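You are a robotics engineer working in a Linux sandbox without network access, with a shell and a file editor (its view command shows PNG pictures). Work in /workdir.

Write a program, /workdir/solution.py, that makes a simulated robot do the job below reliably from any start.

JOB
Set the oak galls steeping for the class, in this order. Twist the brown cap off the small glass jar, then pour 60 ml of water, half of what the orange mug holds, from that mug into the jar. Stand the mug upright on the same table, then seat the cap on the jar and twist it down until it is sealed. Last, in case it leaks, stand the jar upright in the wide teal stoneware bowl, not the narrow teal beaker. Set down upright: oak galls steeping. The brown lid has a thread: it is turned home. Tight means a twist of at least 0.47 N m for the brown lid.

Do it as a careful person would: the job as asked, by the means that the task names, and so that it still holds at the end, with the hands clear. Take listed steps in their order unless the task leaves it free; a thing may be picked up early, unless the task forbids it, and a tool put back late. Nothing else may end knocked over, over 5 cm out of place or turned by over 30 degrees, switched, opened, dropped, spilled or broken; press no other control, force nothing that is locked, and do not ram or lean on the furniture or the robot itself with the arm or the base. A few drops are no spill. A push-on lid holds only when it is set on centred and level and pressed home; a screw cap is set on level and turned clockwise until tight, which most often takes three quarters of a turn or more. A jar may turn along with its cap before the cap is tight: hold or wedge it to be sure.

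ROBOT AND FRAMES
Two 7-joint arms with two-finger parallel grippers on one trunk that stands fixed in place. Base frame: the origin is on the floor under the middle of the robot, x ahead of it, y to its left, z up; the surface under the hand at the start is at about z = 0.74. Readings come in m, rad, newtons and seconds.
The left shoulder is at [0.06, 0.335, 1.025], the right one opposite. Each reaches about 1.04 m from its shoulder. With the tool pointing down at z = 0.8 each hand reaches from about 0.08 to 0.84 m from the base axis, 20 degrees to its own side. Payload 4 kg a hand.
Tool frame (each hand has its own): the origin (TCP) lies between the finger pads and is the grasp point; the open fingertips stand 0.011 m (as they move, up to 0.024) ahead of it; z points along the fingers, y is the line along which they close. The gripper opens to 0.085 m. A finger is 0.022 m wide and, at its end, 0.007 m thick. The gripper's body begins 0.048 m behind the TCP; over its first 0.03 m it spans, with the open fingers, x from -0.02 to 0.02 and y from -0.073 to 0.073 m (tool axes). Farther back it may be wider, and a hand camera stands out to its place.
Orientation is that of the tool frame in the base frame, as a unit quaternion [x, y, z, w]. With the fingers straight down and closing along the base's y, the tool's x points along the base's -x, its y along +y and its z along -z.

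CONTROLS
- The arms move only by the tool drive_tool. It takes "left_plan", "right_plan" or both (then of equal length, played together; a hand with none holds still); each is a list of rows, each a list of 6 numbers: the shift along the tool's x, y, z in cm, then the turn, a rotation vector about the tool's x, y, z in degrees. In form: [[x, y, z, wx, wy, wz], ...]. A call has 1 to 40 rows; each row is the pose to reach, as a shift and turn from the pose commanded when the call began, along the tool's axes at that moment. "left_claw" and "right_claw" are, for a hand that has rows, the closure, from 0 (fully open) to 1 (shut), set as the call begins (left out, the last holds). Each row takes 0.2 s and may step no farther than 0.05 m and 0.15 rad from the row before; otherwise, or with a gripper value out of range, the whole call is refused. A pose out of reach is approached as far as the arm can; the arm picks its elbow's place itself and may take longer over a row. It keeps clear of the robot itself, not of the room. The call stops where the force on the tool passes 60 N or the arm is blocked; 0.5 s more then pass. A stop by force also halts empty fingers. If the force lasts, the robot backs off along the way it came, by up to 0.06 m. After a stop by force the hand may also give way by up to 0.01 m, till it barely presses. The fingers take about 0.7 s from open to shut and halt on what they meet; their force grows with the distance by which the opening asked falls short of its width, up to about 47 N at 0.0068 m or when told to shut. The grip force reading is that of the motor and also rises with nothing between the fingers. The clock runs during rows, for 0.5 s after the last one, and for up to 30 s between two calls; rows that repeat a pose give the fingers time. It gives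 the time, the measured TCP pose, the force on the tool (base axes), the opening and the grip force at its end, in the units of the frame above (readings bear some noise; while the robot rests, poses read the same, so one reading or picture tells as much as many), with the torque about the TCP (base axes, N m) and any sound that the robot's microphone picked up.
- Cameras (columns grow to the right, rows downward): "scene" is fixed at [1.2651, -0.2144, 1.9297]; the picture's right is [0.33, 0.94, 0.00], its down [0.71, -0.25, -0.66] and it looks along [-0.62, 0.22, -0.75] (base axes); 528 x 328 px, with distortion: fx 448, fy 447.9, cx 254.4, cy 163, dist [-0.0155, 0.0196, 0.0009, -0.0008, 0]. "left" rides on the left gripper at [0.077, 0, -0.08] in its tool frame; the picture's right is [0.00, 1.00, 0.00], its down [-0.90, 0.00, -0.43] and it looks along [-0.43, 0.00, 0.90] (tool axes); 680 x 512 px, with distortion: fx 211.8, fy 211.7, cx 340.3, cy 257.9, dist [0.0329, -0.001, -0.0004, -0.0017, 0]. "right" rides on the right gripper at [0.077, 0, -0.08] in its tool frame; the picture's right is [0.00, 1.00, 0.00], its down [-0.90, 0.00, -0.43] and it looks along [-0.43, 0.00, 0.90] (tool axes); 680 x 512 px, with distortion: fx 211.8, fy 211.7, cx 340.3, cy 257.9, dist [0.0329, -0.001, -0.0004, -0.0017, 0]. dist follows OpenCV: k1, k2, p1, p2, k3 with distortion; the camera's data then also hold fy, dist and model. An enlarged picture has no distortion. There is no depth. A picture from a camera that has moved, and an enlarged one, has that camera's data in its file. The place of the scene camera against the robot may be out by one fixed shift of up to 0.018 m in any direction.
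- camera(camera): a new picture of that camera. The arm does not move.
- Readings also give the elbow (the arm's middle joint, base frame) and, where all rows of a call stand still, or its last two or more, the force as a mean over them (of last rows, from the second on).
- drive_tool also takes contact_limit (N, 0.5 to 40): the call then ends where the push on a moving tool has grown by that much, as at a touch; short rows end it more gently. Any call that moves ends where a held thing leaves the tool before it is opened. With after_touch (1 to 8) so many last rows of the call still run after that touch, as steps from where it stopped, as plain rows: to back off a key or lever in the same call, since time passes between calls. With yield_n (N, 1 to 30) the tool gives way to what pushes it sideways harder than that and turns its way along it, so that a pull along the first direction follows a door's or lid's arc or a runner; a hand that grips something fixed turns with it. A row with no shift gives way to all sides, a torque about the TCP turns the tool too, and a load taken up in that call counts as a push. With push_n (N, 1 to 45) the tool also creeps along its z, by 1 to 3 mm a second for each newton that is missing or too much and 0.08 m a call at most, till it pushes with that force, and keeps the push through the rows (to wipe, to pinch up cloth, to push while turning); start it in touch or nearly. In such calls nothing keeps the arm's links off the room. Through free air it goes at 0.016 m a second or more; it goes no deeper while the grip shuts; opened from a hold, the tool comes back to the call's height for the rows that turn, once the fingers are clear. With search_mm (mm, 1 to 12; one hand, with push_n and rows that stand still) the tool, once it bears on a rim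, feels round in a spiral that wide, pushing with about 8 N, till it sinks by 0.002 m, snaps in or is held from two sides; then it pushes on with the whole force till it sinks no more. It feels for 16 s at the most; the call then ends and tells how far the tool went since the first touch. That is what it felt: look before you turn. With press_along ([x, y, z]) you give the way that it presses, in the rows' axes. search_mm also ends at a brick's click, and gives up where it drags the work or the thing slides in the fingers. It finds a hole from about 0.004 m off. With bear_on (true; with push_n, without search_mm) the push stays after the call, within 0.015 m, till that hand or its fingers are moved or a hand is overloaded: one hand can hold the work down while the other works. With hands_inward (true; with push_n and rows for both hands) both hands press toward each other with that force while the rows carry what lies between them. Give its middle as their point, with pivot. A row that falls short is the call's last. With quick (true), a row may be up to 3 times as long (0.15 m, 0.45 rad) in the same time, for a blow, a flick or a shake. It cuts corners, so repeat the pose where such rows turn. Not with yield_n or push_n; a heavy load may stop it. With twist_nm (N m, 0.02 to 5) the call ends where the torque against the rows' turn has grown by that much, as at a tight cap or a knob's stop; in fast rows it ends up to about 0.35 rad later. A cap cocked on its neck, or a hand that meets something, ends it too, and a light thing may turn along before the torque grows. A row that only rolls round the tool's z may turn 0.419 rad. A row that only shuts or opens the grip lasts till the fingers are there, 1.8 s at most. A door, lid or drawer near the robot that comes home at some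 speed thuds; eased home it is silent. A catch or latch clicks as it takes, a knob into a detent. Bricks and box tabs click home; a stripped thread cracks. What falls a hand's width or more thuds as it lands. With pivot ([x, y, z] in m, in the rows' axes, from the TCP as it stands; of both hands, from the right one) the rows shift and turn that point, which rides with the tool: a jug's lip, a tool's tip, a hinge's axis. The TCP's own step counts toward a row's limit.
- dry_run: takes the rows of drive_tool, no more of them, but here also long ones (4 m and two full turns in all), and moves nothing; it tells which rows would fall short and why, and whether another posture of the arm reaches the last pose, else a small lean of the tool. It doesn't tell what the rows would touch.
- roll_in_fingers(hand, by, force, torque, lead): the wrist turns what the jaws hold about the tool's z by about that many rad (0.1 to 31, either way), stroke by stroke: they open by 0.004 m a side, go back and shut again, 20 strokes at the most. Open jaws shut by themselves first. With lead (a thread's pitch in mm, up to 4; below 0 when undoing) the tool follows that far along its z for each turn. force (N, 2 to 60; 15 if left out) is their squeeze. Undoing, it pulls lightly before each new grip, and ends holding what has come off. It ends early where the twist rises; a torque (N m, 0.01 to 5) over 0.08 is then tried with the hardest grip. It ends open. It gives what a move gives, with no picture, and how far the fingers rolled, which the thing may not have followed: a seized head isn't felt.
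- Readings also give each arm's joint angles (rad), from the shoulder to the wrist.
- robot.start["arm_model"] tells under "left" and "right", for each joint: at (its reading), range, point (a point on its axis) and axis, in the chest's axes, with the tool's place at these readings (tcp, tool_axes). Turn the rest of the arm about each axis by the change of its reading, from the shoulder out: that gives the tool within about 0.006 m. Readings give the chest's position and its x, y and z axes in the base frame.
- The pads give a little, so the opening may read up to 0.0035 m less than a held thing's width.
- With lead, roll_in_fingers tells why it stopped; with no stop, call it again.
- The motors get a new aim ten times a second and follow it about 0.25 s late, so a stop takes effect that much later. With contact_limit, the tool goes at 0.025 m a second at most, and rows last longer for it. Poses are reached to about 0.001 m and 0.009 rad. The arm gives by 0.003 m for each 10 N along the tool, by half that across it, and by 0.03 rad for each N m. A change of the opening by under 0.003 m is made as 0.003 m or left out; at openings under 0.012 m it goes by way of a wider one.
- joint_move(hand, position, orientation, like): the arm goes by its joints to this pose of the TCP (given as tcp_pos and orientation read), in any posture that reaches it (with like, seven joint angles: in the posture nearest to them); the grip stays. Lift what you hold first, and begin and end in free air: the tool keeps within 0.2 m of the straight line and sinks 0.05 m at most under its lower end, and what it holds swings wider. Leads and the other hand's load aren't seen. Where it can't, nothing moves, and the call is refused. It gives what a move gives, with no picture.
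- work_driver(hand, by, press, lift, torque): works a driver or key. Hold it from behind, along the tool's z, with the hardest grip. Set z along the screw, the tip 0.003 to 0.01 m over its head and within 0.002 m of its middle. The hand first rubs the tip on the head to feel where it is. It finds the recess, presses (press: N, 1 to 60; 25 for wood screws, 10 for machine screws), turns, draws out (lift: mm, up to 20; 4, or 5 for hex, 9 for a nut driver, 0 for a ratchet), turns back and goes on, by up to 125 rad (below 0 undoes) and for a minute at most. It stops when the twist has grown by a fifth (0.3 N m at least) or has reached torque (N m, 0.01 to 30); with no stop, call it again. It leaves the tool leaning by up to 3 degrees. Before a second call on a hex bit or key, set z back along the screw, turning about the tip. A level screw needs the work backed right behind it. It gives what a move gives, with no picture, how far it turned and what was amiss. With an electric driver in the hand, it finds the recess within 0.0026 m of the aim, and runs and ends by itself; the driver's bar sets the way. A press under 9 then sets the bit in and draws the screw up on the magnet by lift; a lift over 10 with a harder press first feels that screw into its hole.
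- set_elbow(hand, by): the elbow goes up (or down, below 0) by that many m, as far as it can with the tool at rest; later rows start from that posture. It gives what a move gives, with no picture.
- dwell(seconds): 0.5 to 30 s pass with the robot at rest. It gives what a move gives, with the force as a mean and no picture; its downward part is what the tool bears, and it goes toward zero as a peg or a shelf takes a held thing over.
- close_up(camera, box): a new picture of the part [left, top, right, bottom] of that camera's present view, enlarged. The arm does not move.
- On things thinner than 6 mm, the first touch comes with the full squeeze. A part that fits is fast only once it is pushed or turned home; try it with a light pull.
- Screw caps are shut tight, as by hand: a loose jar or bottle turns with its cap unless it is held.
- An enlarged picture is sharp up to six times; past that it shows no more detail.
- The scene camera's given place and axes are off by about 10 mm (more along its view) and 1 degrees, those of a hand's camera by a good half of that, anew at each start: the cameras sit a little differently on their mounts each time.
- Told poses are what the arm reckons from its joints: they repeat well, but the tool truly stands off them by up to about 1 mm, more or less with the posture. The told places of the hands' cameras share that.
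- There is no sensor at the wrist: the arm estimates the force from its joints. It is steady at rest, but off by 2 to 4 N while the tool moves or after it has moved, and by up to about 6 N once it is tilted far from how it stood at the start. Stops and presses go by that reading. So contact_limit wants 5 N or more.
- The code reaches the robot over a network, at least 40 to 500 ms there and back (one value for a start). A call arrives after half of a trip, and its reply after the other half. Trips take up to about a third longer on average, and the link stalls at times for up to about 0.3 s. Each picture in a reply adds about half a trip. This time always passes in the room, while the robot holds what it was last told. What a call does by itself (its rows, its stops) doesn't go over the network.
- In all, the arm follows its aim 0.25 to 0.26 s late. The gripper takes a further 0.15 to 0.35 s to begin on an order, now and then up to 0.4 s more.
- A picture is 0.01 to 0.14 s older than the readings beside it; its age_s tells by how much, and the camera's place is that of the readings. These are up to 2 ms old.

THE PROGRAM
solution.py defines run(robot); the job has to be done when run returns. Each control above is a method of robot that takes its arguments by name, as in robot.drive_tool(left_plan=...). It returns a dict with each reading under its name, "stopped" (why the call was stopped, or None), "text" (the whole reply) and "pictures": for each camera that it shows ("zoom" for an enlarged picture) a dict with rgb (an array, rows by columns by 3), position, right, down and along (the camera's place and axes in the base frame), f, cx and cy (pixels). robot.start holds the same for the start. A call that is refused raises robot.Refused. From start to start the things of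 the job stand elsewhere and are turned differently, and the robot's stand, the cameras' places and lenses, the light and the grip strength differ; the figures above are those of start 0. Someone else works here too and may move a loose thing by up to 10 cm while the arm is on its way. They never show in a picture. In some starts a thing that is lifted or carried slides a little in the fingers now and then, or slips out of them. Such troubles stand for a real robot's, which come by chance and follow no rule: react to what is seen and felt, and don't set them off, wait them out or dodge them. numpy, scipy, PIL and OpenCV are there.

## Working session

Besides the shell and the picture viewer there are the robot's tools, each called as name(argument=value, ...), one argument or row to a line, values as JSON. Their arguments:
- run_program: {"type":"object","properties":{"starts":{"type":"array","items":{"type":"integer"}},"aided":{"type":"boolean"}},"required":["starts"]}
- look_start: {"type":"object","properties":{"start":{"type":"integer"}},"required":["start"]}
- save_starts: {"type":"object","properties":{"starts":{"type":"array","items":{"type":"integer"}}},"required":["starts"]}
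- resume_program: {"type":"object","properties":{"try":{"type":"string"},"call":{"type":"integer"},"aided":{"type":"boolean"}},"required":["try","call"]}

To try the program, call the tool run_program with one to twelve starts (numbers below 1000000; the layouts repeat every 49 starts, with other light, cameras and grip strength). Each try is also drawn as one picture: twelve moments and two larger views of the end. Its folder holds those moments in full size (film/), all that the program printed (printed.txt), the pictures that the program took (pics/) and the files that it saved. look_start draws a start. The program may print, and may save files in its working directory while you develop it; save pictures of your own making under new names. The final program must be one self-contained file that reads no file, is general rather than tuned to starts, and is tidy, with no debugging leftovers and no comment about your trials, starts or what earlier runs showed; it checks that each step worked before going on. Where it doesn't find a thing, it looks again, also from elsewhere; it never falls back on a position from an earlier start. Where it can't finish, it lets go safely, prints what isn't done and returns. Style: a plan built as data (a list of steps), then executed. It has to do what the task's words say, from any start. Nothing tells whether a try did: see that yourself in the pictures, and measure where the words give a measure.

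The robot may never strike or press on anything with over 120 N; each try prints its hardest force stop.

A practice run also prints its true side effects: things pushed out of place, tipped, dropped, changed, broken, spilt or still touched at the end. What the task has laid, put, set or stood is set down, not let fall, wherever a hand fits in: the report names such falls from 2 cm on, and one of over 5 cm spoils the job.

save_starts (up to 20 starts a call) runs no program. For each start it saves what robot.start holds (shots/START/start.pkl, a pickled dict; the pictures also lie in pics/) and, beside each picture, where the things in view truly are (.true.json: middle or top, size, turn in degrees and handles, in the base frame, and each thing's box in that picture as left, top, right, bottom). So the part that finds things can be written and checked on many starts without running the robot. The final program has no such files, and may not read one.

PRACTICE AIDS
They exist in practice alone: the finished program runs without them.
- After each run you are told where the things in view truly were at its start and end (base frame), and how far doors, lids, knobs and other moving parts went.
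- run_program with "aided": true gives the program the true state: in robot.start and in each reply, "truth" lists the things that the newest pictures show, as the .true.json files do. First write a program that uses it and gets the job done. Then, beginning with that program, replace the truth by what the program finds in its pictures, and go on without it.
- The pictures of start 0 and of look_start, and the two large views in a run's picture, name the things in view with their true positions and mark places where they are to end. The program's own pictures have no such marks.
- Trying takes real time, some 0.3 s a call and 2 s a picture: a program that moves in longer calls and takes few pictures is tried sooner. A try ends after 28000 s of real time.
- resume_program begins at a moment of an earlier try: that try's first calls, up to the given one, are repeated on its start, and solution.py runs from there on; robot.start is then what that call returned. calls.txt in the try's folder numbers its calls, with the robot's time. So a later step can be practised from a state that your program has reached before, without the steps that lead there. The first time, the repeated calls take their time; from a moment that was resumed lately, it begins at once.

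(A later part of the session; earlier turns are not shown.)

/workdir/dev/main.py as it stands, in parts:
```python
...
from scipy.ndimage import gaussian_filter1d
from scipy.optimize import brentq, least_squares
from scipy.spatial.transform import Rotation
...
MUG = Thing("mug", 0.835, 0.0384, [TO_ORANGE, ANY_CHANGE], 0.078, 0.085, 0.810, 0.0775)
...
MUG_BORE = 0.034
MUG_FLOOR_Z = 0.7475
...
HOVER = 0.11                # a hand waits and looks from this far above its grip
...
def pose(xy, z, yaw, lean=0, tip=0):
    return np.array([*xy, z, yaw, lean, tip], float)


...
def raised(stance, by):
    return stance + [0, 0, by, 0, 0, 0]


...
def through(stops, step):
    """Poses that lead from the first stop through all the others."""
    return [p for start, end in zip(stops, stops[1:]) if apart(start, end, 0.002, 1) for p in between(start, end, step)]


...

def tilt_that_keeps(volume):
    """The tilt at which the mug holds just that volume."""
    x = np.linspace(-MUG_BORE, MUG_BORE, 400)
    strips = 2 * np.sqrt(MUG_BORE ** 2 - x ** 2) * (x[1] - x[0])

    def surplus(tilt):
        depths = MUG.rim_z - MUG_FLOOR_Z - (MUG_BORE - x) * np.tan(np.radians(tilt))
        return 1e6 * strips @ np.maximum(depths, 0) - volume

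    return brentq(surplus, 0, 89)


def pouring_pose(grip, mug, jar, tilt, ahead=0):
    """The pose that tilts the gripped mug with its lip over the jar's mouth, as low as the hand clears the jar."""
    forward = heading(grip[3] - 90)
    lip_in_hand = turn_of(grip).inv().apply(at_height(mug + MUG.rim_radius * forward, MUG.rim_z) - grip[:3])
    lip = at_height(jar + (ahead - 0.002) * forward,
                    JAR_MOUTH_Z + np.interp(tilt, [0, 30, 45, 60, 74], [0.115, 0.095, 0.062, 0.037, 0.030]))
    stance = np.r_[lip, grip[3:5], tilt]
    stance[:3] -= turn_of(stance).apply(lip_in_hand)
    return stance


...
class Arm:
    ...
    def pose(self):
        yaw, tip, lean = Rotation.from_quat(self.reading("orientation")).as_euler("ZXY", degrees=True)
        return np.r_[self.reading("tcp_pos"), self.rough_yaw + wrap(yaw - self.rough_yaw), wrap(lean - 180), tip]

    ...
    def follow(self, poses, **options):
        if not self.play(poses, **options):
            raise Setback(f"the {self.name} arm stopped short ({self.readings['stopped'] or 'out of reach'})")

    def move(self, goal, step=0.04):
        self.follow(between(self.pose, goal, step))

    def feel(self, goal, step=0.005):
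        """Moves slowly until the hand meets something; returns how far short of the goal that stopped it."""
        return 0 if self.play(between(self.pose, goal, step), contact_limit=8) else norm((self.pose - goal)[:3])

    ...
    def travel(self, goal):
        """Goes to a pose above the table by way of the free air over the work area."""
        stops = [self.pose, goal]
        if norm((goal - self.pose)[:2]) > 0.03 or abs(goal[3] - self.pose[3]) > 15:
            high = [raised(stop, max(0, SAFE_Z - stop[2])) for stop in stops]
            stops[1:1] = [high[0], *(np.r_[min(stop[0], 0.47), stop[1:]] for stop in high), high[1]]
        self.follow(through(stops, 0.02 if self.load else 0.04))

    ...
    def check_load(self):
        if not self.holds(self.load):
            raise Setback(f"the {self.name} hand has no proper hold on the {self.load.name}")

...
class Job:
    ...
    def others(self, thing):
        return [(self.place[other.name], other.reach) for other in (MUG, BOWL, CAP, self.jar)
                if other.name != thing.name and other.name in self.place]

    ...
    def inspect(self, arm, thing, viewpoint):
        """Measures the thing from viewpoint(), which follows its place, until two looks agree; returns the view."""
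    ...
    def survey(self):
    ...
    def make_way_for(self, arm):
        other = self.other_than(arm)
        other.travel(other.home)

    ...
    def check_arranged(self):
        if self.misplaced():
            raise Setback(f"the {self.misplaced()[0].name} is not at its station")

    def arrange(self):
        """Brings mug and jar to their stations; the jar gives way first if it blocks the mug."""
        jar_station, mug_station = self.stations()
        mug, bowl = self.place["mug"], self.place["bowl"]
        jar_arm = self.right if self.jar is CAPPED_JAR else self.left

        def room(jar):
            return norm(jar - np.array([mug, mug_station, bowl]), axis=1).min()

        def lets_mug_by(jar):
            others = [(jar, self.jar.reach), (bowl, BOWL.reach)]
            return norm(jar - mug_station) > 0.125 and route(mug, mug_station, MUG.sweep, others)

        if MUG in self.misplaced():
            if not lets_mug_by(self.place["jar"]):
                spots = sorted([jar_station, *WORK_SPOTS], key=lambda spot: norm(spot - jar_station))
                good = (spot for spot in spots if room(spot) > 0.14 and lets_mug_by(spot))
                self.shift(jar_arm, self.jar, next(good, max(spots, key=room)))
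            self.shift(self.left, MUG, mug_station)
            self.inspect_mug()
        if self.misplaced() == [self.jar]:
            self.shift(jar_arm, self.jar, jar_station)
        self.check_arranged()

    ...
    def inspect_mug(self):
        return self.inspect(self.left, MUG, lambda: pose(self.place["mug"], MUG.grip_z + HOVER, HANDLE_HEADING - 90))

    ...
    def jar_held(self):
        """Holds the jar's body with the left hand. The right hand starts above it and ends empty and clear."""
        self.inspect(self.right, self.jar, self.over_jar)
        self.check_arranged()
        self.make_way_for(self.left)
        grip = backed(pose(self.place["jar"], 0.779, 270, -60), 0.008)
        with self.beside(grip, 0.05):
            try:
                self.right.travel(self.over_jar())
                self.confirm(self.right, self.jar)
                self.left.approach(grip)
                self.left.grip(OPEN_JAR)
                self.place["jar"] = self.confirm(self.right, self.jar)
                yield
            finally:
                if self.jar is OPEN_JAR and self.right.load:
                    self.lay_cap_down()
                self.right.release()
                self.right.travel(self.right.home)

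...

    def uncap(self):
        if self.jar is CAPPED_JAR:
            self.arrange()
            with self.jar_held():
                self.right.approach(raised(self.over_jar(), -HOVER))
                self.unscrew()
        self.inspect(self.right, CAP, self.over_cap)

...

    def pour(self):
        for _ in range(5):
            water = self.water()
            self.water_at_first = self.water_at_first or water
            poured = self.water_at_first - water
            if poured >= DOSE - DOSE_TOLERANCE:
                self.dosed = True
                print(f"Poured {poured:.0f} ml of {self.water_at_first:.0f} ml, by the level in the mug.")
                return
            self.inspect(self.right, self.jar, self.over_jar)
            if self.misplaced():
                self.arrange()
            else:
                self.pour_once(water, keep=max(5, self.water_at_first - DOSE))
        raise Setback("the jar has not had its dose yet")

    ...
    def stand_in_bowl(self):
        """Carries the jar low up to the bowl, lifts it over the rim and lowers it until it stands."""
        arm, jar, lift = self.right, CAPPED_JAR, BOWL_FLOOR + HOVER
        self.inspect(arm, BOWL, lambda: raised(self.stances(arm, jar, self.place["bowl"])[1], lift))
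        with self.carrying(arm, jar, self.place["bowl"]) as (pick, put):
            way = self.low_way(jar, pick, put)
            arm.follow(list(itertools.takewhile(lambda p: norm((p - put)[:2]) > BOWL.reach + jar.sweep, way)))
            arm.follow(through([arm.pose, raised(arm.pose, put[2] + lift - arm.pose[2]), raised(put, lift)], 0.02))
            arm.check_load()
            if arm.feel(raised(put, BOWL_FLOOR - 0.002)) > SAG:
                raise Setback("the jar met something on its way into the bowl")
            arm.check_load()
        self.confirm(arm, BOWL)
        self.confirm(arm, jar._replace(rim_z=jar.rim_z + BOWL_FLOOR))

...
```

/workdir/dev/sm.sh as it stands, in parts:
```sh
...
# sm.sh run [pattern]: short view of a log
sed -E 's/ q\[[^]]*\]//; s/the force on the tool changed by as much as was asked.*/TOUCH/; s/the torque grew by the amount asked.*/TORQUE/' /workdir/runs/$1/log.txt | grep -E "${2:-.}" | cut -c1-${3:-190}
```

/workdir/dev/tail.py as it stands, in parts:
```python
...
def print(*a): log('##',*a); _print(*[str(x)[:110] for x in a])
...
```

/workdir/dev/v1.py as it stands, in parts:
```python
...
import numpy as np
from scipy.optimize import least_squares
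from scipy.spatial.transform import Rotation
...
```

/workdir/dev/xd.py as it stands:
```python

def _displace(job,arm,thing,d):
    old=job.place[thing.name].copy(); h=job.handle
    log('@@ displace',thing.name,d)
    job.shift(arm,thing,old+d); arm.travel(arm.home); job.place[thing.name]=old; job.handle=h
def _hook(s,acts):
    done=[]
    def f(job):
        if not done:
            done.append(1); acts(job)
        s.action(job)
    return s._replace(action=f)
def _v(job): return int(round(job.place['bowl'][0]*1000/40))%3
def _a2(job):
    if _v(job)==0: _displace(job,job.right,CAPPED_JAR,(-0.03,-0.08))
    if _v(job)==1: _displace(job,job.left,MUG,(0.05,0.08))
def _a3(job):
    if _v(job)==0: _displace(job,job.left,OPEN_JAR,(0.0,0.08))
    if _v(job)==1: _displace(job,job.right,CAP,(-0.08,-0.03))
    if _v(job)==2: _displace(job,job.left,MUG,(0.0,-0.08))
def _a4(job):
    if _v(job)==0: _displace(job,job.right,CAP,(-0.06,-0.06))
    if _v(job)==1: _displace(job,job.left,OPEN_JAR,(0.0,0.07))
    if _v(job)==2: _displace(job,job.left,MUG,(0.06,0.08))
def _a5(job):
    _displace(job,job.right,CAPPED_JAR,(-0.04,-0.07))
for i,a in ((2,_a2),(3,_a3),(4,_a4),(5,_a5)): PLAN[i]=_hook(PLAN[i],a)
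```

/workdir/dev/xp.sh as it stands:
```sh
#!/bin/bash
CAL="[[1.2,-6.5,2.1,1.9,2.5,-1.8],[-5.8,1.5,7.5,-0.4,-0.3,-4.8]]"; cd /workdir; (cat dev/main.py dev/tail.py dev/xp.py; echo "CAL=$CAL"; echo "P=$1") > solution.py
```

run_program(
  starts=[41,35,29,25,39,40],
  aided=true,
)

```text
start 41: the program ran to its end; ended at 630 s after 271 calls; force stops 0; side effects: none; picture: runs/050_start41/film.png
truly, at the start (base frame, m): oak gall jar middle [0.526, -0.06, 0.789], turned -96.0 degrees; mug middle [0.336, 0.049, 0.787], turned 46.0 degrees; stoneware bowl middle [0.476, -0.25, 0.786], turned 72.0 degrees; brown lid middle [0.526, -0.06, 0.834], turned -96.0 degrees
truly, at the end (base frame, m): oak gall jar middle [0.477, -0.248, 0.793], turned -98.0 degrees; mug middle [0.319, 0.109, 0.787], turned 150.0 degrees; stoneware bowl middle [0.476, -0.25, 0.786], turned 72.0 degrees; brown lid middle [0.477, -0.248, 0.838], turned 127.0 degrees; yarn ball middle [0.325, 0.53, 0.78], turned -100.0 degrees; yarn ball middle [0.66, 0.292, 0.78], turned -120.0 degrees; yarn ball middle [0.727, 0.407, 0.78], turned 160.0 degrees; yarn ball middle [0.688, 0.537, 0.78], turned 180.0 degrees; yarn ball middle [0.591, 0.642, 0.78], turned 160.0 degrees
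Setback in 'twist the cap off the jar': the jar is not at its station
Poured 57 ml of 122 ml, by the level in the mug.
The oak galls are steeping.

start 35: the program ran to its end; ended at 541 s after 234 calls; force stops 0; side effects: none; picture: runs/050_start35/film.png
truly, at the start (base frame, m): oak gall jar middle [0.385, -0.086, 0.789], turned 140.0 degrees; mug middle [0.323, 0.149, 0.787], turned 89.0 degrees; far class table top [0.8, 0.225, 0.74], turned 180.0 degrees; stoneware bowl middle [0.678, -0.222, 0.786], turned 72.0 degrees; brown lid middle [0.385, -0.086, 0.834], turned 140.0 degrees
truly, at the end (base frame, m): oak gall jar middle [0.478, 0.049, 0.789], turned 141.0 degrees; mug middle [0.381, 0.189, 0.787], turned 151.0 degrees; far class table top [0.8, 0.225, 0.74], turned 180.0 degrees; stoneware bowl middle [0.678, -0.222, 0.786], turned 72.0 degrees; yarn ball middle [0.275, 0.48, 0.78], turned -100.0 degrees; yarn ball middle [0.61, 0.242, 0.78], turned -120.0 degrees; yarn ball middle [0.638, 0.487, 0.78], turned 180.0 degrees; yarn ball middle [0.541, 0.592, 0.78], turned 160.0 degrees; yarn ball middle [0.677, 0.357, 0.78], turned 160.0 degrees; brown lid middle [0.44, -0.09, 0.747], turned -77.0 degrees; yarn ball middle [0.341, 0.695, 0.78], turned 135.0 degrees; yarn ball middle [0.465, 0.71, 0.78], turned 145.0 degrees
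Poured 60 ml of 119 ml, by the level in the mug.
Setback in 'seat the cap and twist it tight': something is in the way of the left hand
Setback in 'seat the cap and twist it tight': something is in the way of the left hand
Setback in 'seat the cap and twist it tight': something is in the way of the left hand
Setback in 'seat the cap and twist it tight': something is in the way of the left hand
Setback in 'seat the cap and twist it tight': something is in the way of the left hand
Not done: seat the cap and twist it tight; stand the jar in the bowl.

start 29: the program ran to its end; ended at 264 s after 97 calls; force stops 0; side effects: none; picture: runs/050_start29/film.png
truly, at the start (base frame, m): oak gall jar middle [0.511, -0.032, 0.789], turned -100.0 degrees; mug middle [0.328, 0.231, 0.787], turned 87.0 degrees; stoneware bowl middle [0.393, -0.241, 0.786], turned 174.0 degrees; brown lid middle [0.511, -0.032, 0.834], turned -100.0 degrees; yarn ball middle [0.325, 0.43, 0.78], turned -100.0 degrees; yarn ball middle [0.66, 0.192, 0.78], turned -120.0 degrees
truly, at the end (base frame, m): oak gall jar middle [0.477, 0.051, 0.789], turned -100.0 degrees; mug middle [0.374, 0.187, 0.787], turned 150.0 degrees; stoneware bowl middle [0.393, -0.241, 0.786], turned 174.0 degrees; yarn ball middle [0.325, 0.43, 0.78], turned -100.0 degrees; yarn ball middle [0.591, 0.542, 0.78], turned 160.0 degrees; brown lid middle [0.477, 0.051, 0.834], turned -100.0 degrees; yarn ball middle [0.391, 0.645, 0.78], turned 135.0 degrees; yarn ball middle [0.688, 0.437, 0.78], turned 180.0 degrees; yarn ball middle [0.66, 0.192, 0.78], turned -120.0 degrees; yarn ball middle [0.515, 0.66, 0.78], turned 145.0 degrees; yarn ball middle [0.727, 0.307, 0.78], turned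 160.0 degrees
Setback in 'twist the cap off the jar': something is in the way of the left hand
Setback in 'twist the cap off the jar': something is in the way of the left hand
Setback in 'twist the cap off the jar': something is in the way of the left hand
Setback in 'twist the cap off the jar': something is in the way of the left hand
Not done: twist the cap off the jar; pour 60 ml into the jar and stand the mug upright; seat the cap and twist

start 25: the program ran to its end; ended at 600 s after 268 calls; force stops 0; side effects: none; picture: runs/050_start25/film.png
truly, at the start (base frame, m): oak gall jar middle [0.5, -0.132, 0.789], turned 119.0 degrees; mug middle [0.388, 0.07, 0.787], turned -102.0 degrees; far class table top [0.8, 0.225, 0.74], turned 180.0 degrees; stoneware bowl middle [0.72, -0.309, 0.786], turned -139.0 degrees; brown lid middle [0.5, -0.132, 0.834], turned 119.0 degrees
truly, at the end (base frame, m): oak gall jar middle [0.72, -0.309, 0.793], turned 116.0 degrees; mug middle [0.318, 0.109, 0.787], turned 147.0 degrees; far class table top [0.8, 0.225, 0.74], turned 180.0 degrees; stoneware bowl middle [0.72, -0.309, 0.786], turned -139.0 degrees; yarn ball middle [0.275, 0.48, 0.78], turned -100.0 degrees; yarn ball middle [0.61, 0.242, 0.78], turned -120.0 degrees; yarn ball middle [0.638, 0.487, 0.78], turned 180.0 degrees; yarn ball middle [0.541, 0.592, 0.78], turned 160.0 degrees; brown lid middle [0.72, -0.309, 0.838], turned -2.0 degrees; yarn ball middle [0.677, 0.357, 0.78], turned 160.0 degrees; yarn ball middle [0.341, 0.695, 0.78], turned 135.0 degrees; yarn ball middle [0.465, 0.71, 0.78], turned 145.0 degrees
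Setback in 'twist the cap off the jar': the jar is not at its station
Poured 60 ml of 120 ml, by the level in the mug.
The oak galls are steeping.

start 39: the program ran to its end; ended at 549 s after 231 calls; force stops 0; side effects: none; picture: runs/050_start39/film.png
truly, at the start (base frame, m): oak gall jar middle [0.477, -0.152, 0.789], turned 53.0 degrees; mug middle [0.335, 0.054, 0.787], turned -51.0 degrees; stoneware bowl middle [0.429, -0.318, 0.786], turned 69.0 degrees; brown lid middle [0.477, -0.152, 0.834], turned 53.0 degrees; yarn ball middle [0.66, 0.192, 0.78], turned -120.0 degrees
truly, at the end (base frame, m): oak gall jar middle [0.478, 0.052, 0.789], turned 53.0 degrees; mug middle [0.379, 0.189, 0.787], turned 149.0 degrees; stoneware bowl middle [0.429, -0.318, 0.786], turned 69.0 degrees; yarn ball middle [0.325, 0.43, 0.78], turned -100.0 degrees; yarn ball middle [0.591, 0.542, 0.78], turned 160.0 degrees; yarn ball middle [0.391, 0.645, 0.78], turned 135.0 degrees; yarn ball middle [0.688, 0.437, 0.78], turned 180.0 degrees; brown lid middle [0.441, -0.091, 0.747], turned -168.0 degrees; yarn ball middle [0.66, 0.192, 0.78], turned -120.0 degrees; yarn ball middle [0.515, 0.66, 0.78], turned 145.0 degrees; yarn ball middle [0.727, 0.307, 0.78], turned 160.0 degrees
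Poured 57 ml of 121 ml, by the level in the mug.
Setback in 'seat the cap and twist it tight': something is in the way of the left hand
Setback in 'seat the cap and twist it tight': something is in the way of the left hand
Setback in 'seat the cap and twist it tight': something is in the way of the left hand
Setback in 'seat the cap and twist it tight': something is in the way of the left hand
Setback in 'seat the cap and twist it tight': something is in the way of the left hand
Not done: seat the cap and twist it tight; stand the jar in the bowl.

start 40: the program ran to its end; ended at 265 s after 95 calls; force stops 0; side effects: none; picture: runs/050_start40/film.png
truly, at the start (base frame, m): oak gall jar middle [0.374, 0.133, 0.789], turned -52.0 degrees; mug middle [0.449, 0.278, 0.787], turned 29.0 degrees; stoneware bowl middle [0.381, -0.357, 0.786], turned 70.0 degrees; brown lid middle [0.374, 0.133, 0.834], turned -52.0 degrees; yarn ball middle [0.325, 0.48, 0.78], turned -100.0 degrees; yarn ball middle [0.66, 0.242, 0.78], turned -120.0 degrees
truly, at the end (base frame, m): oak gall jar middle [0.477, 0.049, 0.789], turned -52.0 degrees; mug middle [0.37, 0.189, 0.787], turned 150.0 degrees; stoneware bowl middle [0.381, -0.357, 0.786], turned 70.0 degrees; yarn ball middle [0.325, 0.48, 0.78], turned -100.0 degrees; brown lid middle [0.477, 0.049, 0.834], turned -52.0 degrees; yarn ball middle [0.66, 0.242, 0.78], turned -120.0 degrees; yarn ball middle [0.591, 0.592, 0.78], turned 160.0 degrees; yarn ball middle [0.688, 0.487, 0.78], turned 180.0 degrees; yarn ball middle [0.727, 0.357, 0.78], turned 160.0 degrees; yarn ball middle [0.391, 0.695, 0.78], turned 135.0 degrees
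Setback in 'twist the cap off the jar': something is in the way of the left hand
Setback in 'twist the cap off the jar': something is in the way of the left hand
Setback in 'twist the cap off the jar': something is in the way of the left hand
Setback in 'twist the cap off the jar': something is in the way of the left hand
Not done: twist the cap off the jar; pour 60 ml into the jar and stand the mug upright; seat the cap and twist
```

```bash
cd /workdir; python3 - <<'E'
p='dev/main.py'; s=open(p).read()
a='''        self.inspect(self.right, self.jar, self.over_jar)
        self.check_arranged()
        self.make_way_for(self.left)
'''
assert s.count(a)==1
s=s.replace(a,'''        self.inspect_mug()
'''+a)
open(p,'w').write(s)
E
cat dev/main.py dev/tail.py dev/xd.py > solution.py
```

```text
(no output)
```

run_program(
  starts=[35,29,13,43],
  aided=true,
)

```text
start 35: the program ran to its end; ended at 681 s after 290 calls; force stops 0; side effects: none; picture: runs/051_start35/film.png
truly, at the start (base frame, m): oak gall jar middle [0.385, -0.086, 0.789], turned 140.0 degrees; mug middle [0.323, 0.149, 0.787], turned 89.0 degrees; far class table top [0.8, 0.225, 0.74], turned 180.0 degrees; stoneware bowl middle [0.678, -0.222, 0.786], turned 72.0 degrees; brown lid middle [0.385, -0.086, 0.834], turned 140.0 degrees
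truly, at the end (base frame, m): oak gall jar middle [0.679, -0.22, 0.793], turned 135.0 degrees; mug middle [0.319, 0.109, 0.787], turned 150.0 degrees; far class table top [0.8, 0.225, 0.74], turned 180.0 degrees; stoneware bowl middle [0.678, -0.222, 0.786], turned 72.0 degrees; yarn ball middle [0.275, 0.48, 0.78], turned -100.0 degrees; yarn ball middle [0.61, 0.242, 0.78], turned -120.0 degrees; brown lid middle [0.679, -0.22, 0.838], turned 6.0 degrees; yarn ball middle [0.638, 0.487, 0.78], turned 180.0 degrees; yarn ball middle [0.541, 0.592, 0.78], turned 160.0 degrees; yarn ball middle [0.677, 0.357, 0.78], turned 160.0 degrees; yarn ball middle [0.341, 0.695, 0.78], turned 135.0 degrees; yarn ball middle [0.465, 0.71, 0.78], turned 145.0 degrees
Poured 58 ml of 119 ml, by the level in the mug.
Setback in 'seat the cap and twist it tight': the mug is not at its station
The oak galls are steeping.

start 29: the program ran to its end; ended at 645 s after 275 calls; force stops 0; side effects: none; picture: runs/051_start29/film.png
truly, at the start (base frame, m): oak gall jar middle [0.511, -0.032, 0.789], turned -100.0 degrees; mug middle [0.328, 0.231, 0.787], turned 87.0 degrees; stoneware bowl middle [0.393, -0.241, 0.786], turned 174.0 degrees; brown lid middle [0.511, -0.032, 0.834], turned -100.0 degrees; yarn ball middle [0.325, 0.43, 0.78], turned -100.0 degrees; yarn ball middle [0.66, 0.192, 0.78], turned -120.0 degrees
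truly, at the end (base frame, m): oak gall jar middle [0.395, -0.237, 0.793], turned -102.0 degrees; mug middle [0.32, 0.108, 0.787], turned 150.0 degrees; stoneware bowl middle [0.393, -0.241, 0.786], turned 174.0 degrees; brown lid middle [0.395, -0.237, 0.838], turned 125.0 degrees; yarn ball middle [0.325, 0.43, 0.78], turned -100.0 degrees; yarn ball middle [0.591, 0.542, 0.78], turned 160.0 degrees; yarn ball middle [0.391, 0.645, 0.78], turned 135.0 degrees; yarn ball middle [0.688, 0.437, 0.78], turned 180.0 degrees; yarn ball middle [0.66, 0.192, 0.78], turned -120.0 degrees; yarn ball middle [0.515, 0.66, 0.78], turned 145.0 degrees; yarn ball middle [0.727, 0.307, 0.78], turned 160.0 degrees
Setback in 'twist the cap off the jar': the mug met something on its way down
Poured 58 ml of 120 ml, by the level in the mug.
Setback in 'seat the cap and twist it tight': the jar is not at its station
The oak galls are steeping.

start 13: the program ran to its end; ended at 706 s after 317 calls; force stops 0; side effects: none; picture: runs/051_start13/film.png
truly, at the start (base frame, m): oak gall jar middle [0.488, -0.078, 0.789], turned -142.0 degrees; mug middle [0.353, 0.095, 0.787], turned -26.0 degrees; stoneware bowl middle [0.579, -0.353, 0.786], turned 125.0 degrees; brown lid middle [0.488, -0.078, 0.834], turned -142.0 degrees; yarn ball middle [0.61, 0.192, 0.78], turned -120.0 degrees; yarn ball middle [0.677, 0.307, 0.78], turned 160.0 degrees; yarn ball middle [0.73, 0.086, 0.78], turned 160.0 degrees; yarn ball middle [0.275, 0.43, 0.78], turned -100.0 degrees
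truly, at the end (base frame, m): oak gall jar middle [0.58, -0.354, 0.793], turned -139.0 degrees; mug middle [0.32, 0.11, 0.787], turned 149.0 degrees; stoneware bowl middle [0.579, -0.353, 0.786], turned 125.0 degrees; brown lid middle [0.58, -0.354, 0.838], turned 95.0 degrees; yarn ball middle [0.275, 0.43, 0.78], turned -100.0 degrees; yarn ball middle [0.541, 0.542, 0.78], turned 160.0 degrees; yarn ball middle [0.638, 0.437, 0.78], turned 180.0 degrees; yarn ball middle [0.61, 0.192, 0.78], turned -120.0 degrees; yarn ball middle [0.677, 0.307, 0.78], turned 160.0 degrees; yarn ball middle [0.341, 0.645, 0.78], turned 135.0 degrees; yarn ball middle [0.465, 0.66, 0.78], turned 145.0 degrees; yarn ball middle [0.689, 0.566, 0.78], turned 180.0 degrees
Poured 60 ml of 118 ml, by the level in the mug.
Setback in 'seat the cap and twist it tight': the mug is not at its station
The oak galls are steeping.

start 43: the program ran to its end; ended at 928 s after 328 calls; force stops 0; side effects: none; picture: runs/051_start43/film.png
truly, at the start (base frame, m): oak gall jar middle [0.255, -0.171, 0.789], turned -106.0 degrees; mug middle [0.435, 0.225, 0.787], turned 175.0 degrees; stoneware bowl middle [0.625, -0.38, 0.786], turned -29.0 degrees; brown lid middle [0.255, -0.171, 0.834], turned -106.0 degrees
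truly, at the end (base frame, m): oak gall jar middle [0.624, -0.38, 0.793], turned -108.0 degrees; mug middle [0.322, 0.119, 0.787], turned 138.0 degrees; stoneware bowl middle [0.625, -0.38, 0.786], turned -29.0 degrees; yarn ball middle [0.275, 0.43, 0.78], turned -100.0 degrees; brown lid middle [0.624, -0.38, 0.838], turned 126.0 degrees; yarn ball middle [0.541, 0.542, 0.78], turned 160.0 degrees; yarn ball middle [0.638, 0.437, 0.78], turned 180.0 degrees; yarn ball middle [0.61, 0.192, 0.78], turned -120.0 degrees; yarn ball middle [0.677, 0.307, 0.78], turned 160.0 degrees; yarn ball middle [0.341, 0.645, 0.78], turned 135.0 degrees; yarn ball middle [0.465, 0.66, 0.78], turned 145.0 degrees; yarn ball middle [0.689, 0.566, 0.78], turned 180.0 degrees
Setback in 'twist the cap off the jar': the mug is not at its station
Poured 59 ml of 121 ml, by the level in the mug.
Setback in 'seat the cap and twist it tight': the jar is not at its station
The oak galls are steeping.
```

```bash
cd /workdir; grep -n -B16 -A16 "met something" runs/051_start29/log.txt | sed -E 's/ q\[[^]]*\]//; s/the force on the tool changed by as much as was asked.*/TOUCH/' | cut -c1-230
```

```text
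50-44 t108 {'right_plan': 2, 'right_claw': 0.0} [0.4769, 0.0513, 0.849] y-19.9 l-0.1 t0.2 F[-0.3, 0.8, 2.1] Mz0.11 w0.0852 
51-45 t110 {'right_plan': 6} [0.4772, 0.0509, 0.9582] y-19.9 l-0.1 t0.2 F[1.2, 0.3, 1.9] Mz0.03 w0.0852 
52-   cpu 0.8 {'oak gall jar': ([0.477, 0.051, 0.789], -100.0, 0), 'mug': ([0.32, 0.109, 0.787], 150.0, 0), 'stoneware bowl': ([0.393, -0.241, 0.786], 174.0, 0), 'brown lid': ([0.477, 0.051, 0.834], -100.0, 0)}
53-@@ displace mug (0.05, 0.08)
54-46 t114 {'right_plan': 17} [0.3995, -0.3609, 1.0502] y-129.9 l-0.1 t-0.2 F[0.3, 0.3, 2.6] Mz-0.08 w0.0852 
55-47 t117 {'left_plan': 8} [0.334, 0.1022, 0.919] y149.7 l-0.1 t-0.2 F[-1.6, 1.3, 2.3] Mz-0.04 w0.0852 
56-   evidence 0.94 next 0.21 at [0.3344 0.1012]
57-   LOC 48 mug z0.835 -> [0.334  0.1009] err [-1.6  0.9] moved [-0.4 -0.4]
58-   handle 150.0 true 150.0
59-49 t123 {'left_plan': 22, 'contact_limit': 8} [0.3335, 0.1003, 0.8105] y150.2 l-0.2 t0.2 F[-4.1, 1.2, 2.1] Mz0.06 w0.0852 
60-50 t125 {'left_plan': 2, 'left_claw': 0.23} [0.3337, 0.1007, 0.8107] y150.2 l-0.3 t0.1 F[-2.9, 2.9, 1.9] Mz0.04 w0.0772 
61-51 t128 {'left_plan': 10} [0.385, 0.1807, 0.8288] y150.2 l0.3 t0.3 F[-3.6, -3.9, -0.5] Mz-0.06 w0.0775 
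62-52 t129 {'left_plan': 4, 'contact_limit': 8} [0.3843, 0.1816, 0.8287] y150.3 l0.1 t0.1 F[-4.3, -1.8, -3.4] Mz0.09 w0.0775 stopped in row 2 (left hand): TOUCH
63-53 t130 {'left_plan': 4, 'contact_limit': 8} [0.3844, 0.1812, 0.8286] y150.3 l0.1 t-0.0 F[-4.9, -2.1, -3.5] Mz0.19 w0.0775 stopped in row 2 (left hand): TOUCH
64-54 t131 {'left_plan': 2, 'left_claw': 0.0} [0.3845, 0.1812, 0.8287] y150.3 l0.1 t-0.0 F[-4.6, -1.8, -0.3] Mz0.13 w0.0852 
65-55 t133 {'left_plan': 5} [0.3845, 0.1809, 0.9202] y150.3 l0.2 t-0.1 F[-3.5, 0.5, -0.5] Mz0.04 w0.0852 
66:## Setback in 'twist the cap off the jar': the mug met something on its way down
67-== STEP twist the cap off the jar
68-   evidence 0.94 next 0.28 at [0.3844 0.1792]
69-   LOC 56 mug z0.835 -> [0.3844 0.1796] err [-1.2  0.6] moved [ 0.  -1.6]
70-   handle 150.0 true 150.0
71-57 t138 {'left_plan': 23, 'contact_limit': 8} [0.3834, 0.1796, 0.8098] y149.9 l0.0 t0.0 F[-2.0, 1.5, 2.1] Mz0.08 w0.0852 
72-58 t140 {'left_plan': 2, 'left_claw': 0.23} [0.3844, 0.1803, 0.8101] y149.9 l0.0 t0.0 F[-1.5, 0.6, 2.9] Mz0.04 w0.0772 
73-59 t143 {'left_plan': 10} [0.3342, 0.0993, 0.8275] y149.7 l-0.0 t-0.1 F[0.1, 0.5, -3.0] Mz-0.05 w0.0772 
74-60 t144 {'left_plan': 4, 'contact_limit': 8} [0.3349, 0.1006, 0.8101] y149.7 l-0.0 t-0.1 F[-2.1, -0.9, -2.0] Mz0.1 w0.0772 
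75-61 t146 {'left_plan': 2, 'left_claw': 0.0} [0.3352, 0.1004, 0.8101] y150.3 l0.0 t0.0 F[-2.0, -1.6, 1.9] Mz0.09 w0.0852 
76-62 t148 {'left_plan': 6} [0.3356, 0.1005, 0.9201] y150.3 l0.1 t-0.0 F[-1.9, -0.3, 0.7] Mz-0.04 w0.0852 
77-63 t151 {'left_plan': 13} [0.3346, 0.1004, 0.92] y59.8 l0.3 t0.2 F[-2.6, -0.3, -2.1] Mz0.13 w0.0852 
78-   evidence 0.92 next 0.23 at [0.3349 0.0996]
79-   LOC 64 mug z0.835 -> [0.3359 0.1003] err [-0.9  1. ] moved [ 1.  -0.3]
80-   handle 151.0 true 151.0
81-   evidence 0.92 next 0.22 at [0.3349 0.1003]
82-   LOC 65 mug z0.835 -> [0.336  0.1005] err [-0.8  1.2] moved [0.1 0.2]
```

```bash
cd /workdir; python3 - <<'E'
p='dev/main.py'; s=open(p).read()
a=s.index("def tilt_that_keeps(volume):"); b=s.index("def pouring_pose(")
old=s[a:b]
new='''def tilt_that_keeps(volume):
    """The tilt at which the mug holds just that volume."""
    x, tilts = np.linspace(-MUG_BORE, MUG_BORE, 400), np.linspace(85, 0, 400)
    strips = 2 * np.sqrt(MUG_BORE ** 2 - x ** 2) * (x[1] - x[0])
    depths = MUG.rim_z - MUG_FLOOR_Z - np.outer(np.tan(np.radians(tilts)), MUG_BORE - x)
    return np.interp(volume, 1e6 * np.maximum(depths, 0) @ strips, tilts)


'''
s=s.replace(old,new).replace("from scipy.optimize import brentq, least_squares","from scipy.optimize import least_squares")
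open(p,'w').write(s)
import sys; sys.path.insert(0,'dev')
import main, main_v3
for v in (5,30,59,61,120): print(main.tilt_that_keeps(v),main_v3.tilt_that_keeps(v))
E
python3 -m pyflakes dev/main.py 2>&1 | head; awk 'length>120' dev/main.py; python3 - <<'E'
import ast,re,collections
s=open('/workdir/dev/main.py').read(); t=ast.parse(s)
names=collections.Counter(re.findall(r'[A-Za-z_][A-Za-z_0-9]*',s))
defs=[n.name for n in ast.walk(t) if isinstance(n,(ast.FunctionDef,ast.ClassDef))]+[x.id for n in t.body if isinstance(n,ast.Assign) for tt in n.targets for x in ast.walk(tt) if isinstance(x,ast.Name)]
print([d for d in defs if names[d]<2])
E
sed -n 470,660p dev/main.py
```

```text
85.0 86.33158925763539
77.71012073883229 77.7098393854062
70.58572840623805 70.5854816597585
70.14509116331655 70.14508621149108
58.78138447852629 58.781387584858614
python3.13: No module named pyflakes
['run']
        return View(picture, self.mount_error).carried(self.pose, stance)


# ---------------------------------------------------------------- The steps

class Job:
    """The steps of the job, and what is known about the table so far."""

    def __init__(self, robot):
        readings = dict(robot.start)
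        self.left, self.right = Arm(robot, "left", readings), Arm(robot, "right", readings)
        self.offsets = itertools.cycle([0, 0, 0.03, 0.05])
        self.place = {}
        self.jar = CAPPED_JAR
        self.handle = None
        self.water_at_first = None
        self.dosed = False

    # Looking

    def others(self, thing):
        return [(self.place[other.name], other.reach) for other in (MUG, BOWL, CAP, self.jar)
                if other.name != thing.name and other.name in self.place]

    def taken(self, thing):
        """The places of the other things, apart from one that the thing shares, as the jar does with the bowl."""
        own = self.place.get(thing.name, np.inf)
        return [place for place, _ in self.others(thing) if norm(place - own) > 0.04]

    def find(self, thing, views):
        place = locate_roughly(views, thing, self.taken(thing))
        if place is None:
            raise Setback(f"the {thing.name} is not to be seen")
        self.place[thing.name] = place
        if thing is MUG:
            self.handle = handle_heading(views, place)

    def glance(self, arm, thing):
        """Measures the thing from where the hand is; returns its place (None if it is not there) and the view."""
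        view = arm.close_up(thing, self.place[thing.name])
        return locate(view, thing, self.place[thing.name], self.taken(thing)), view

    def confirm(self, arm, thing):
        """Checks that the thing has stayed in its place, and returns that place as seen now."""
        found, _ = self.glance(arm, thing)
        if found is None or norm(found - self.place[thing.name]) > 0.006:
            raise Setback(f"the {thing.name} is no longer where it was")
        return found

    def inspect(self, arm, thing, viewpoint):
        """Measures the thing from viewpoint(), which follows its place, until two looks agree; returns the view."""
        self.make_way_for(arm)
        for _ in range(4):
            arm.travel(viewpoint())
            found, view = self.glance(arm, thing)
            if found is None:
                offset, arms = next(self.offsets), (arm, self.other_than(arm))
                self.find(thing, [View(picture, each.mount_error) for each in arms for picture in each.scan(offset)])
                continue
            agreed = norm(found - self.place[thing.name]) < 0.008
            self.place[thing.name] = found
            if thing is MUG:
                expected, self.handle = self.handle, handle_heading([view], found)
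                agreed &= abs(wrap(self.handle - expected)) < 10
            if agreed:
                return view
        raise Setback(f"the looks at the {thing.name} do not agree")

    def survey(self):
        self.place, views = {}, []
        for arm in (self.left, self.right):
            arm.unwind()
        for arm in (self.left, self.right):
            pictures = arm.scan(next(self.offsets))
            arm.mount_error = calibrate(pictures)
            views += [View(picture, arm.mount_error) for picture in pictures]
        for thing in (MUG, BOWL, self.jar):
            self.find(thing, views)

    # Carrying

    def other_than(self, arm):
        return self.left if arm is self.right else self.right

    def make_way_for(self, arm):
        other = self.other_than(arm)
        other.travel(other.home)

    def stances(self, arm, thing, goal):
        """The best poses to take the thing from above and to set it down at the goal; the mug turns to its heading."""
        start, others = self.place[thing.name], self.others(thing)
        if thing is MUG:
            turn = wrap(HANDLE_HEADING - self.handle)
            turns = [turn, turn - np.copysign(360, turn)]
        else:
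            turns = range(-90, 91, 30)
        options = []
        for yaw, lean, turn in itertools.product(arm.side * np.arange(-30, 400, 10), (0, -20, 20), turns):
            pick, put = pose(start, thing.grip_z, yaw, lean), pose(goal, thing.grip_z, yaw + turn, lean)
            askew = abs(wrap(yaw - self.handle, 180)) if thing is MUG else 0
            if askew <= 40 and all(in_reach(arm.side, raised(p, by)) for p in (pick, put) for by in (0, HOVER)):
                effort = abs(turn) / 500 + abs(lean) / 50 + askew / 200 + abs(yaw - arm.pose[3]) / 500
                options.append((crowding(pick, others) + crowding(put, others) + effort, pick, put))
        if not options:
            raise Setback(f"the {arm.name} arm cannot reach the {thing.name} or its goal")
        return min(options, key=lambda option: option[0])[1:]

    @contextmanager
    def carrying(self, arm, thing, goal):
        """Takes the thing from above and lets it go afterwards; after a setback it is first set down safely."""
        self.inspect(arm, thing, lambda: raised(self.stances(arm, thing, goal)[0], HOVER))
        pick, put = self.stances(arm, thing, goal)
        arm.travel(raised(pick, HOVER))
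        arm.approach(pick)
        try:
            arm.grip(thing)
            yield pick, put
        except Setback:
            if arm.holds(thing) and arm.pose[2] > pick[2] + SKIM + 0.005:
                arm.travel(raised(pick, HOVER))
            if arm.holds(thing):
                arm.feel(raised(arm.pose, pick[2] - arm.pose[2]))
            raise
        finally:
            self.place[thing.name] = arm.pose[:2]
            arm.release()
            arm.move(raised(arm.pose, thing.grip_z + HOVER - arm.pose[2]), step=0.02)

    def low_way(self, thing, pick, put):
        """Poses that carry the thing just clear of the table; none if there is no free way."""
        corners = route(pick[:2], put[:2], thing.sweep, self.others(thing))
        yaws = pick[3] + (put[3] - pick[3]) * np.array([0, 0, 0.5, 1, 1])
        return through([pick, *(pose(xy, pick[2] + SKIM, yaw, pick[4]) for xy, yaw in zip(corners, yaws))], 0.015)

    def shift(self, arm, thing, goal):
        """Moves the thing to the goal: just clear of the table where there is a way, else over the other things."""
        with self.carrying(arm, thing, goal) as (pick, put):
            way = self.low_way(thing, pick, put)
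            if way:
                arm.follow(way)
            else:
                arm.move(raised(pick, HOVER), step=0.015)
                arm.check_load()
                arm.travel(raised(put, HOVER))
            arm.check_load()
            if arm.feel(put) > SAG:
                raise Setback(f"the {thing.name} met something on its way down")

    def stations(self):
        """Where jar and mug stand for the work: side by side in reach of both hands, and clear of the bowl."""
        for aside in np.arange(0, 0.15, 0.02):
            stations = np.array([JAR_STATION, MUG_STATION]) + (0, aside)
            if norm(stations - self.place["bowl"], axis=1).min() > 0.16:
                break
        return stations

    def misplaced(self):
        """Those of mug and jar that, as far as is known, are not at their stations."""
        jar_station, mug_station = self.stations()
        turned = abs(wrap(self.handle - HANDLE_HEADING)) > 15 and not self.dosed
        mug_off = norm(self.place["mug"] - mug_station) > 0.02 or turned
        return [MUG] * bool(mug_off) + [self.jar] * bool(norm(self.place["jar"] - jar_station) > 0.015)

    def check_arranged(self):
        if self.misplaced():
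            raise Setback(f"the {self.misplaced()[0].name} is not at its station")

    def arrange(self):
        """Brings mug and jar to their stations; the jar gives way first if it blocks the mug."""
        jar_station, mug_station = self.stations()
        mug, bowl = self.place["mug"], self.place["bowl"]
        jar_arm = self.right if self.jar is CAPPED_JAR else self.left

        def room(jar):
            return norm(jar - np.array([mug, mug_station, bowl]), axis=1).min()

        def lets_mug_by(jar):
            others = [(jar, self.jar.reach), (bowl, BOWL.reach)]
            return norm(jar - mug_station) > 0.125 and route(mug, mug_station, MUG.sweep, others)

        if MUG in self.misplaced():
            if not lets_mug_by(self.place["jar"]):
                spots = sorted([jar_station, *WORK_SPOTS], key=lambda spot: norm(spot - jar_station))
                good = (spot for spot in spots if room(spot) > 0.14 and lets_mug_by(spot))
                self.shift(jar_arm, self.jar, next(good, max(spots, key=room)))
            self.shift(self.left, MUG, mug_station)
            self.inspect_mug()
        if self.misplaced() == [self.jar]:
            self.shift(jar_arm, self.jar, jar_station)
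        self.check_arranged()
```

```bash
cd /workdir; python3 - <<'E'
p='dev/main.py'; s=open(p).read()
def rep(a,b,n=1):
    global s
    assert s.count(a)==n,(a,s.count(a)); s=s.replace(a,b)
rep('''    def feel(self, goal, step=0.005):''','''    def rise_to(self, z):
        self.move(raised(self.pose, z - self.pose[2]), step=0.018)

    def feel(self, goal, step=0.005):''')
rep('''SKIM + 0.005:
                arm.travel(raised(pick, HOVER))
''','''SKIM + 0.005:
                arm.rise_to(pick[2] + HOVER)
                arm.travel(raised(pick, HOVER))
''')
rep("arm.move(raised(arm.pose, thing.grip_z + HOVER - arm.pose[2]), step=0.02)","arm.rise_to(thing.grip_z + HOVER)")
rep('''                arm.move(raised(pick, HOVER), step=0.015)
                arm.check_load()
''','''                arm.rise_to(pick[2] + HOVER)
                arm.check_load()
''')
rep('''            arm.follow(through([arm.pose, raised(arm.pose, put[2] + lift - arm.pose[2]), raised(put, lift)], 0.02))
''','''            arm.rise_to(put[2] + lift)
            arm.move(raised(put, lift), step=0.02)
''')
rep('''    def others(self, thing):
        return''','''    def others(self, thing):
        """The place and reach of each of the other things on the table."""
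        return''')
rep('''    def survey(self):
        self.place''','''    def survey(self):
        """Calibrates both hand cameras and finds the things in their pictures."""
        self.place''')
rep('''    def uncap(self):
        if''','''    def uncap(self):
        """Takes the cap off the jar and checks that it then lies on the table."""
        if''')
rep('''    def pour(self):
        for''','''    def pour(self):
        """Pours until the level in the mug shows that the jar has had its dose."""
        for''')
open(p,'w').write(s)
E
cp dev/main.py solution.py; wc -l solution.py; python3 -c "import solution"
```

```text
945 solution.py
```

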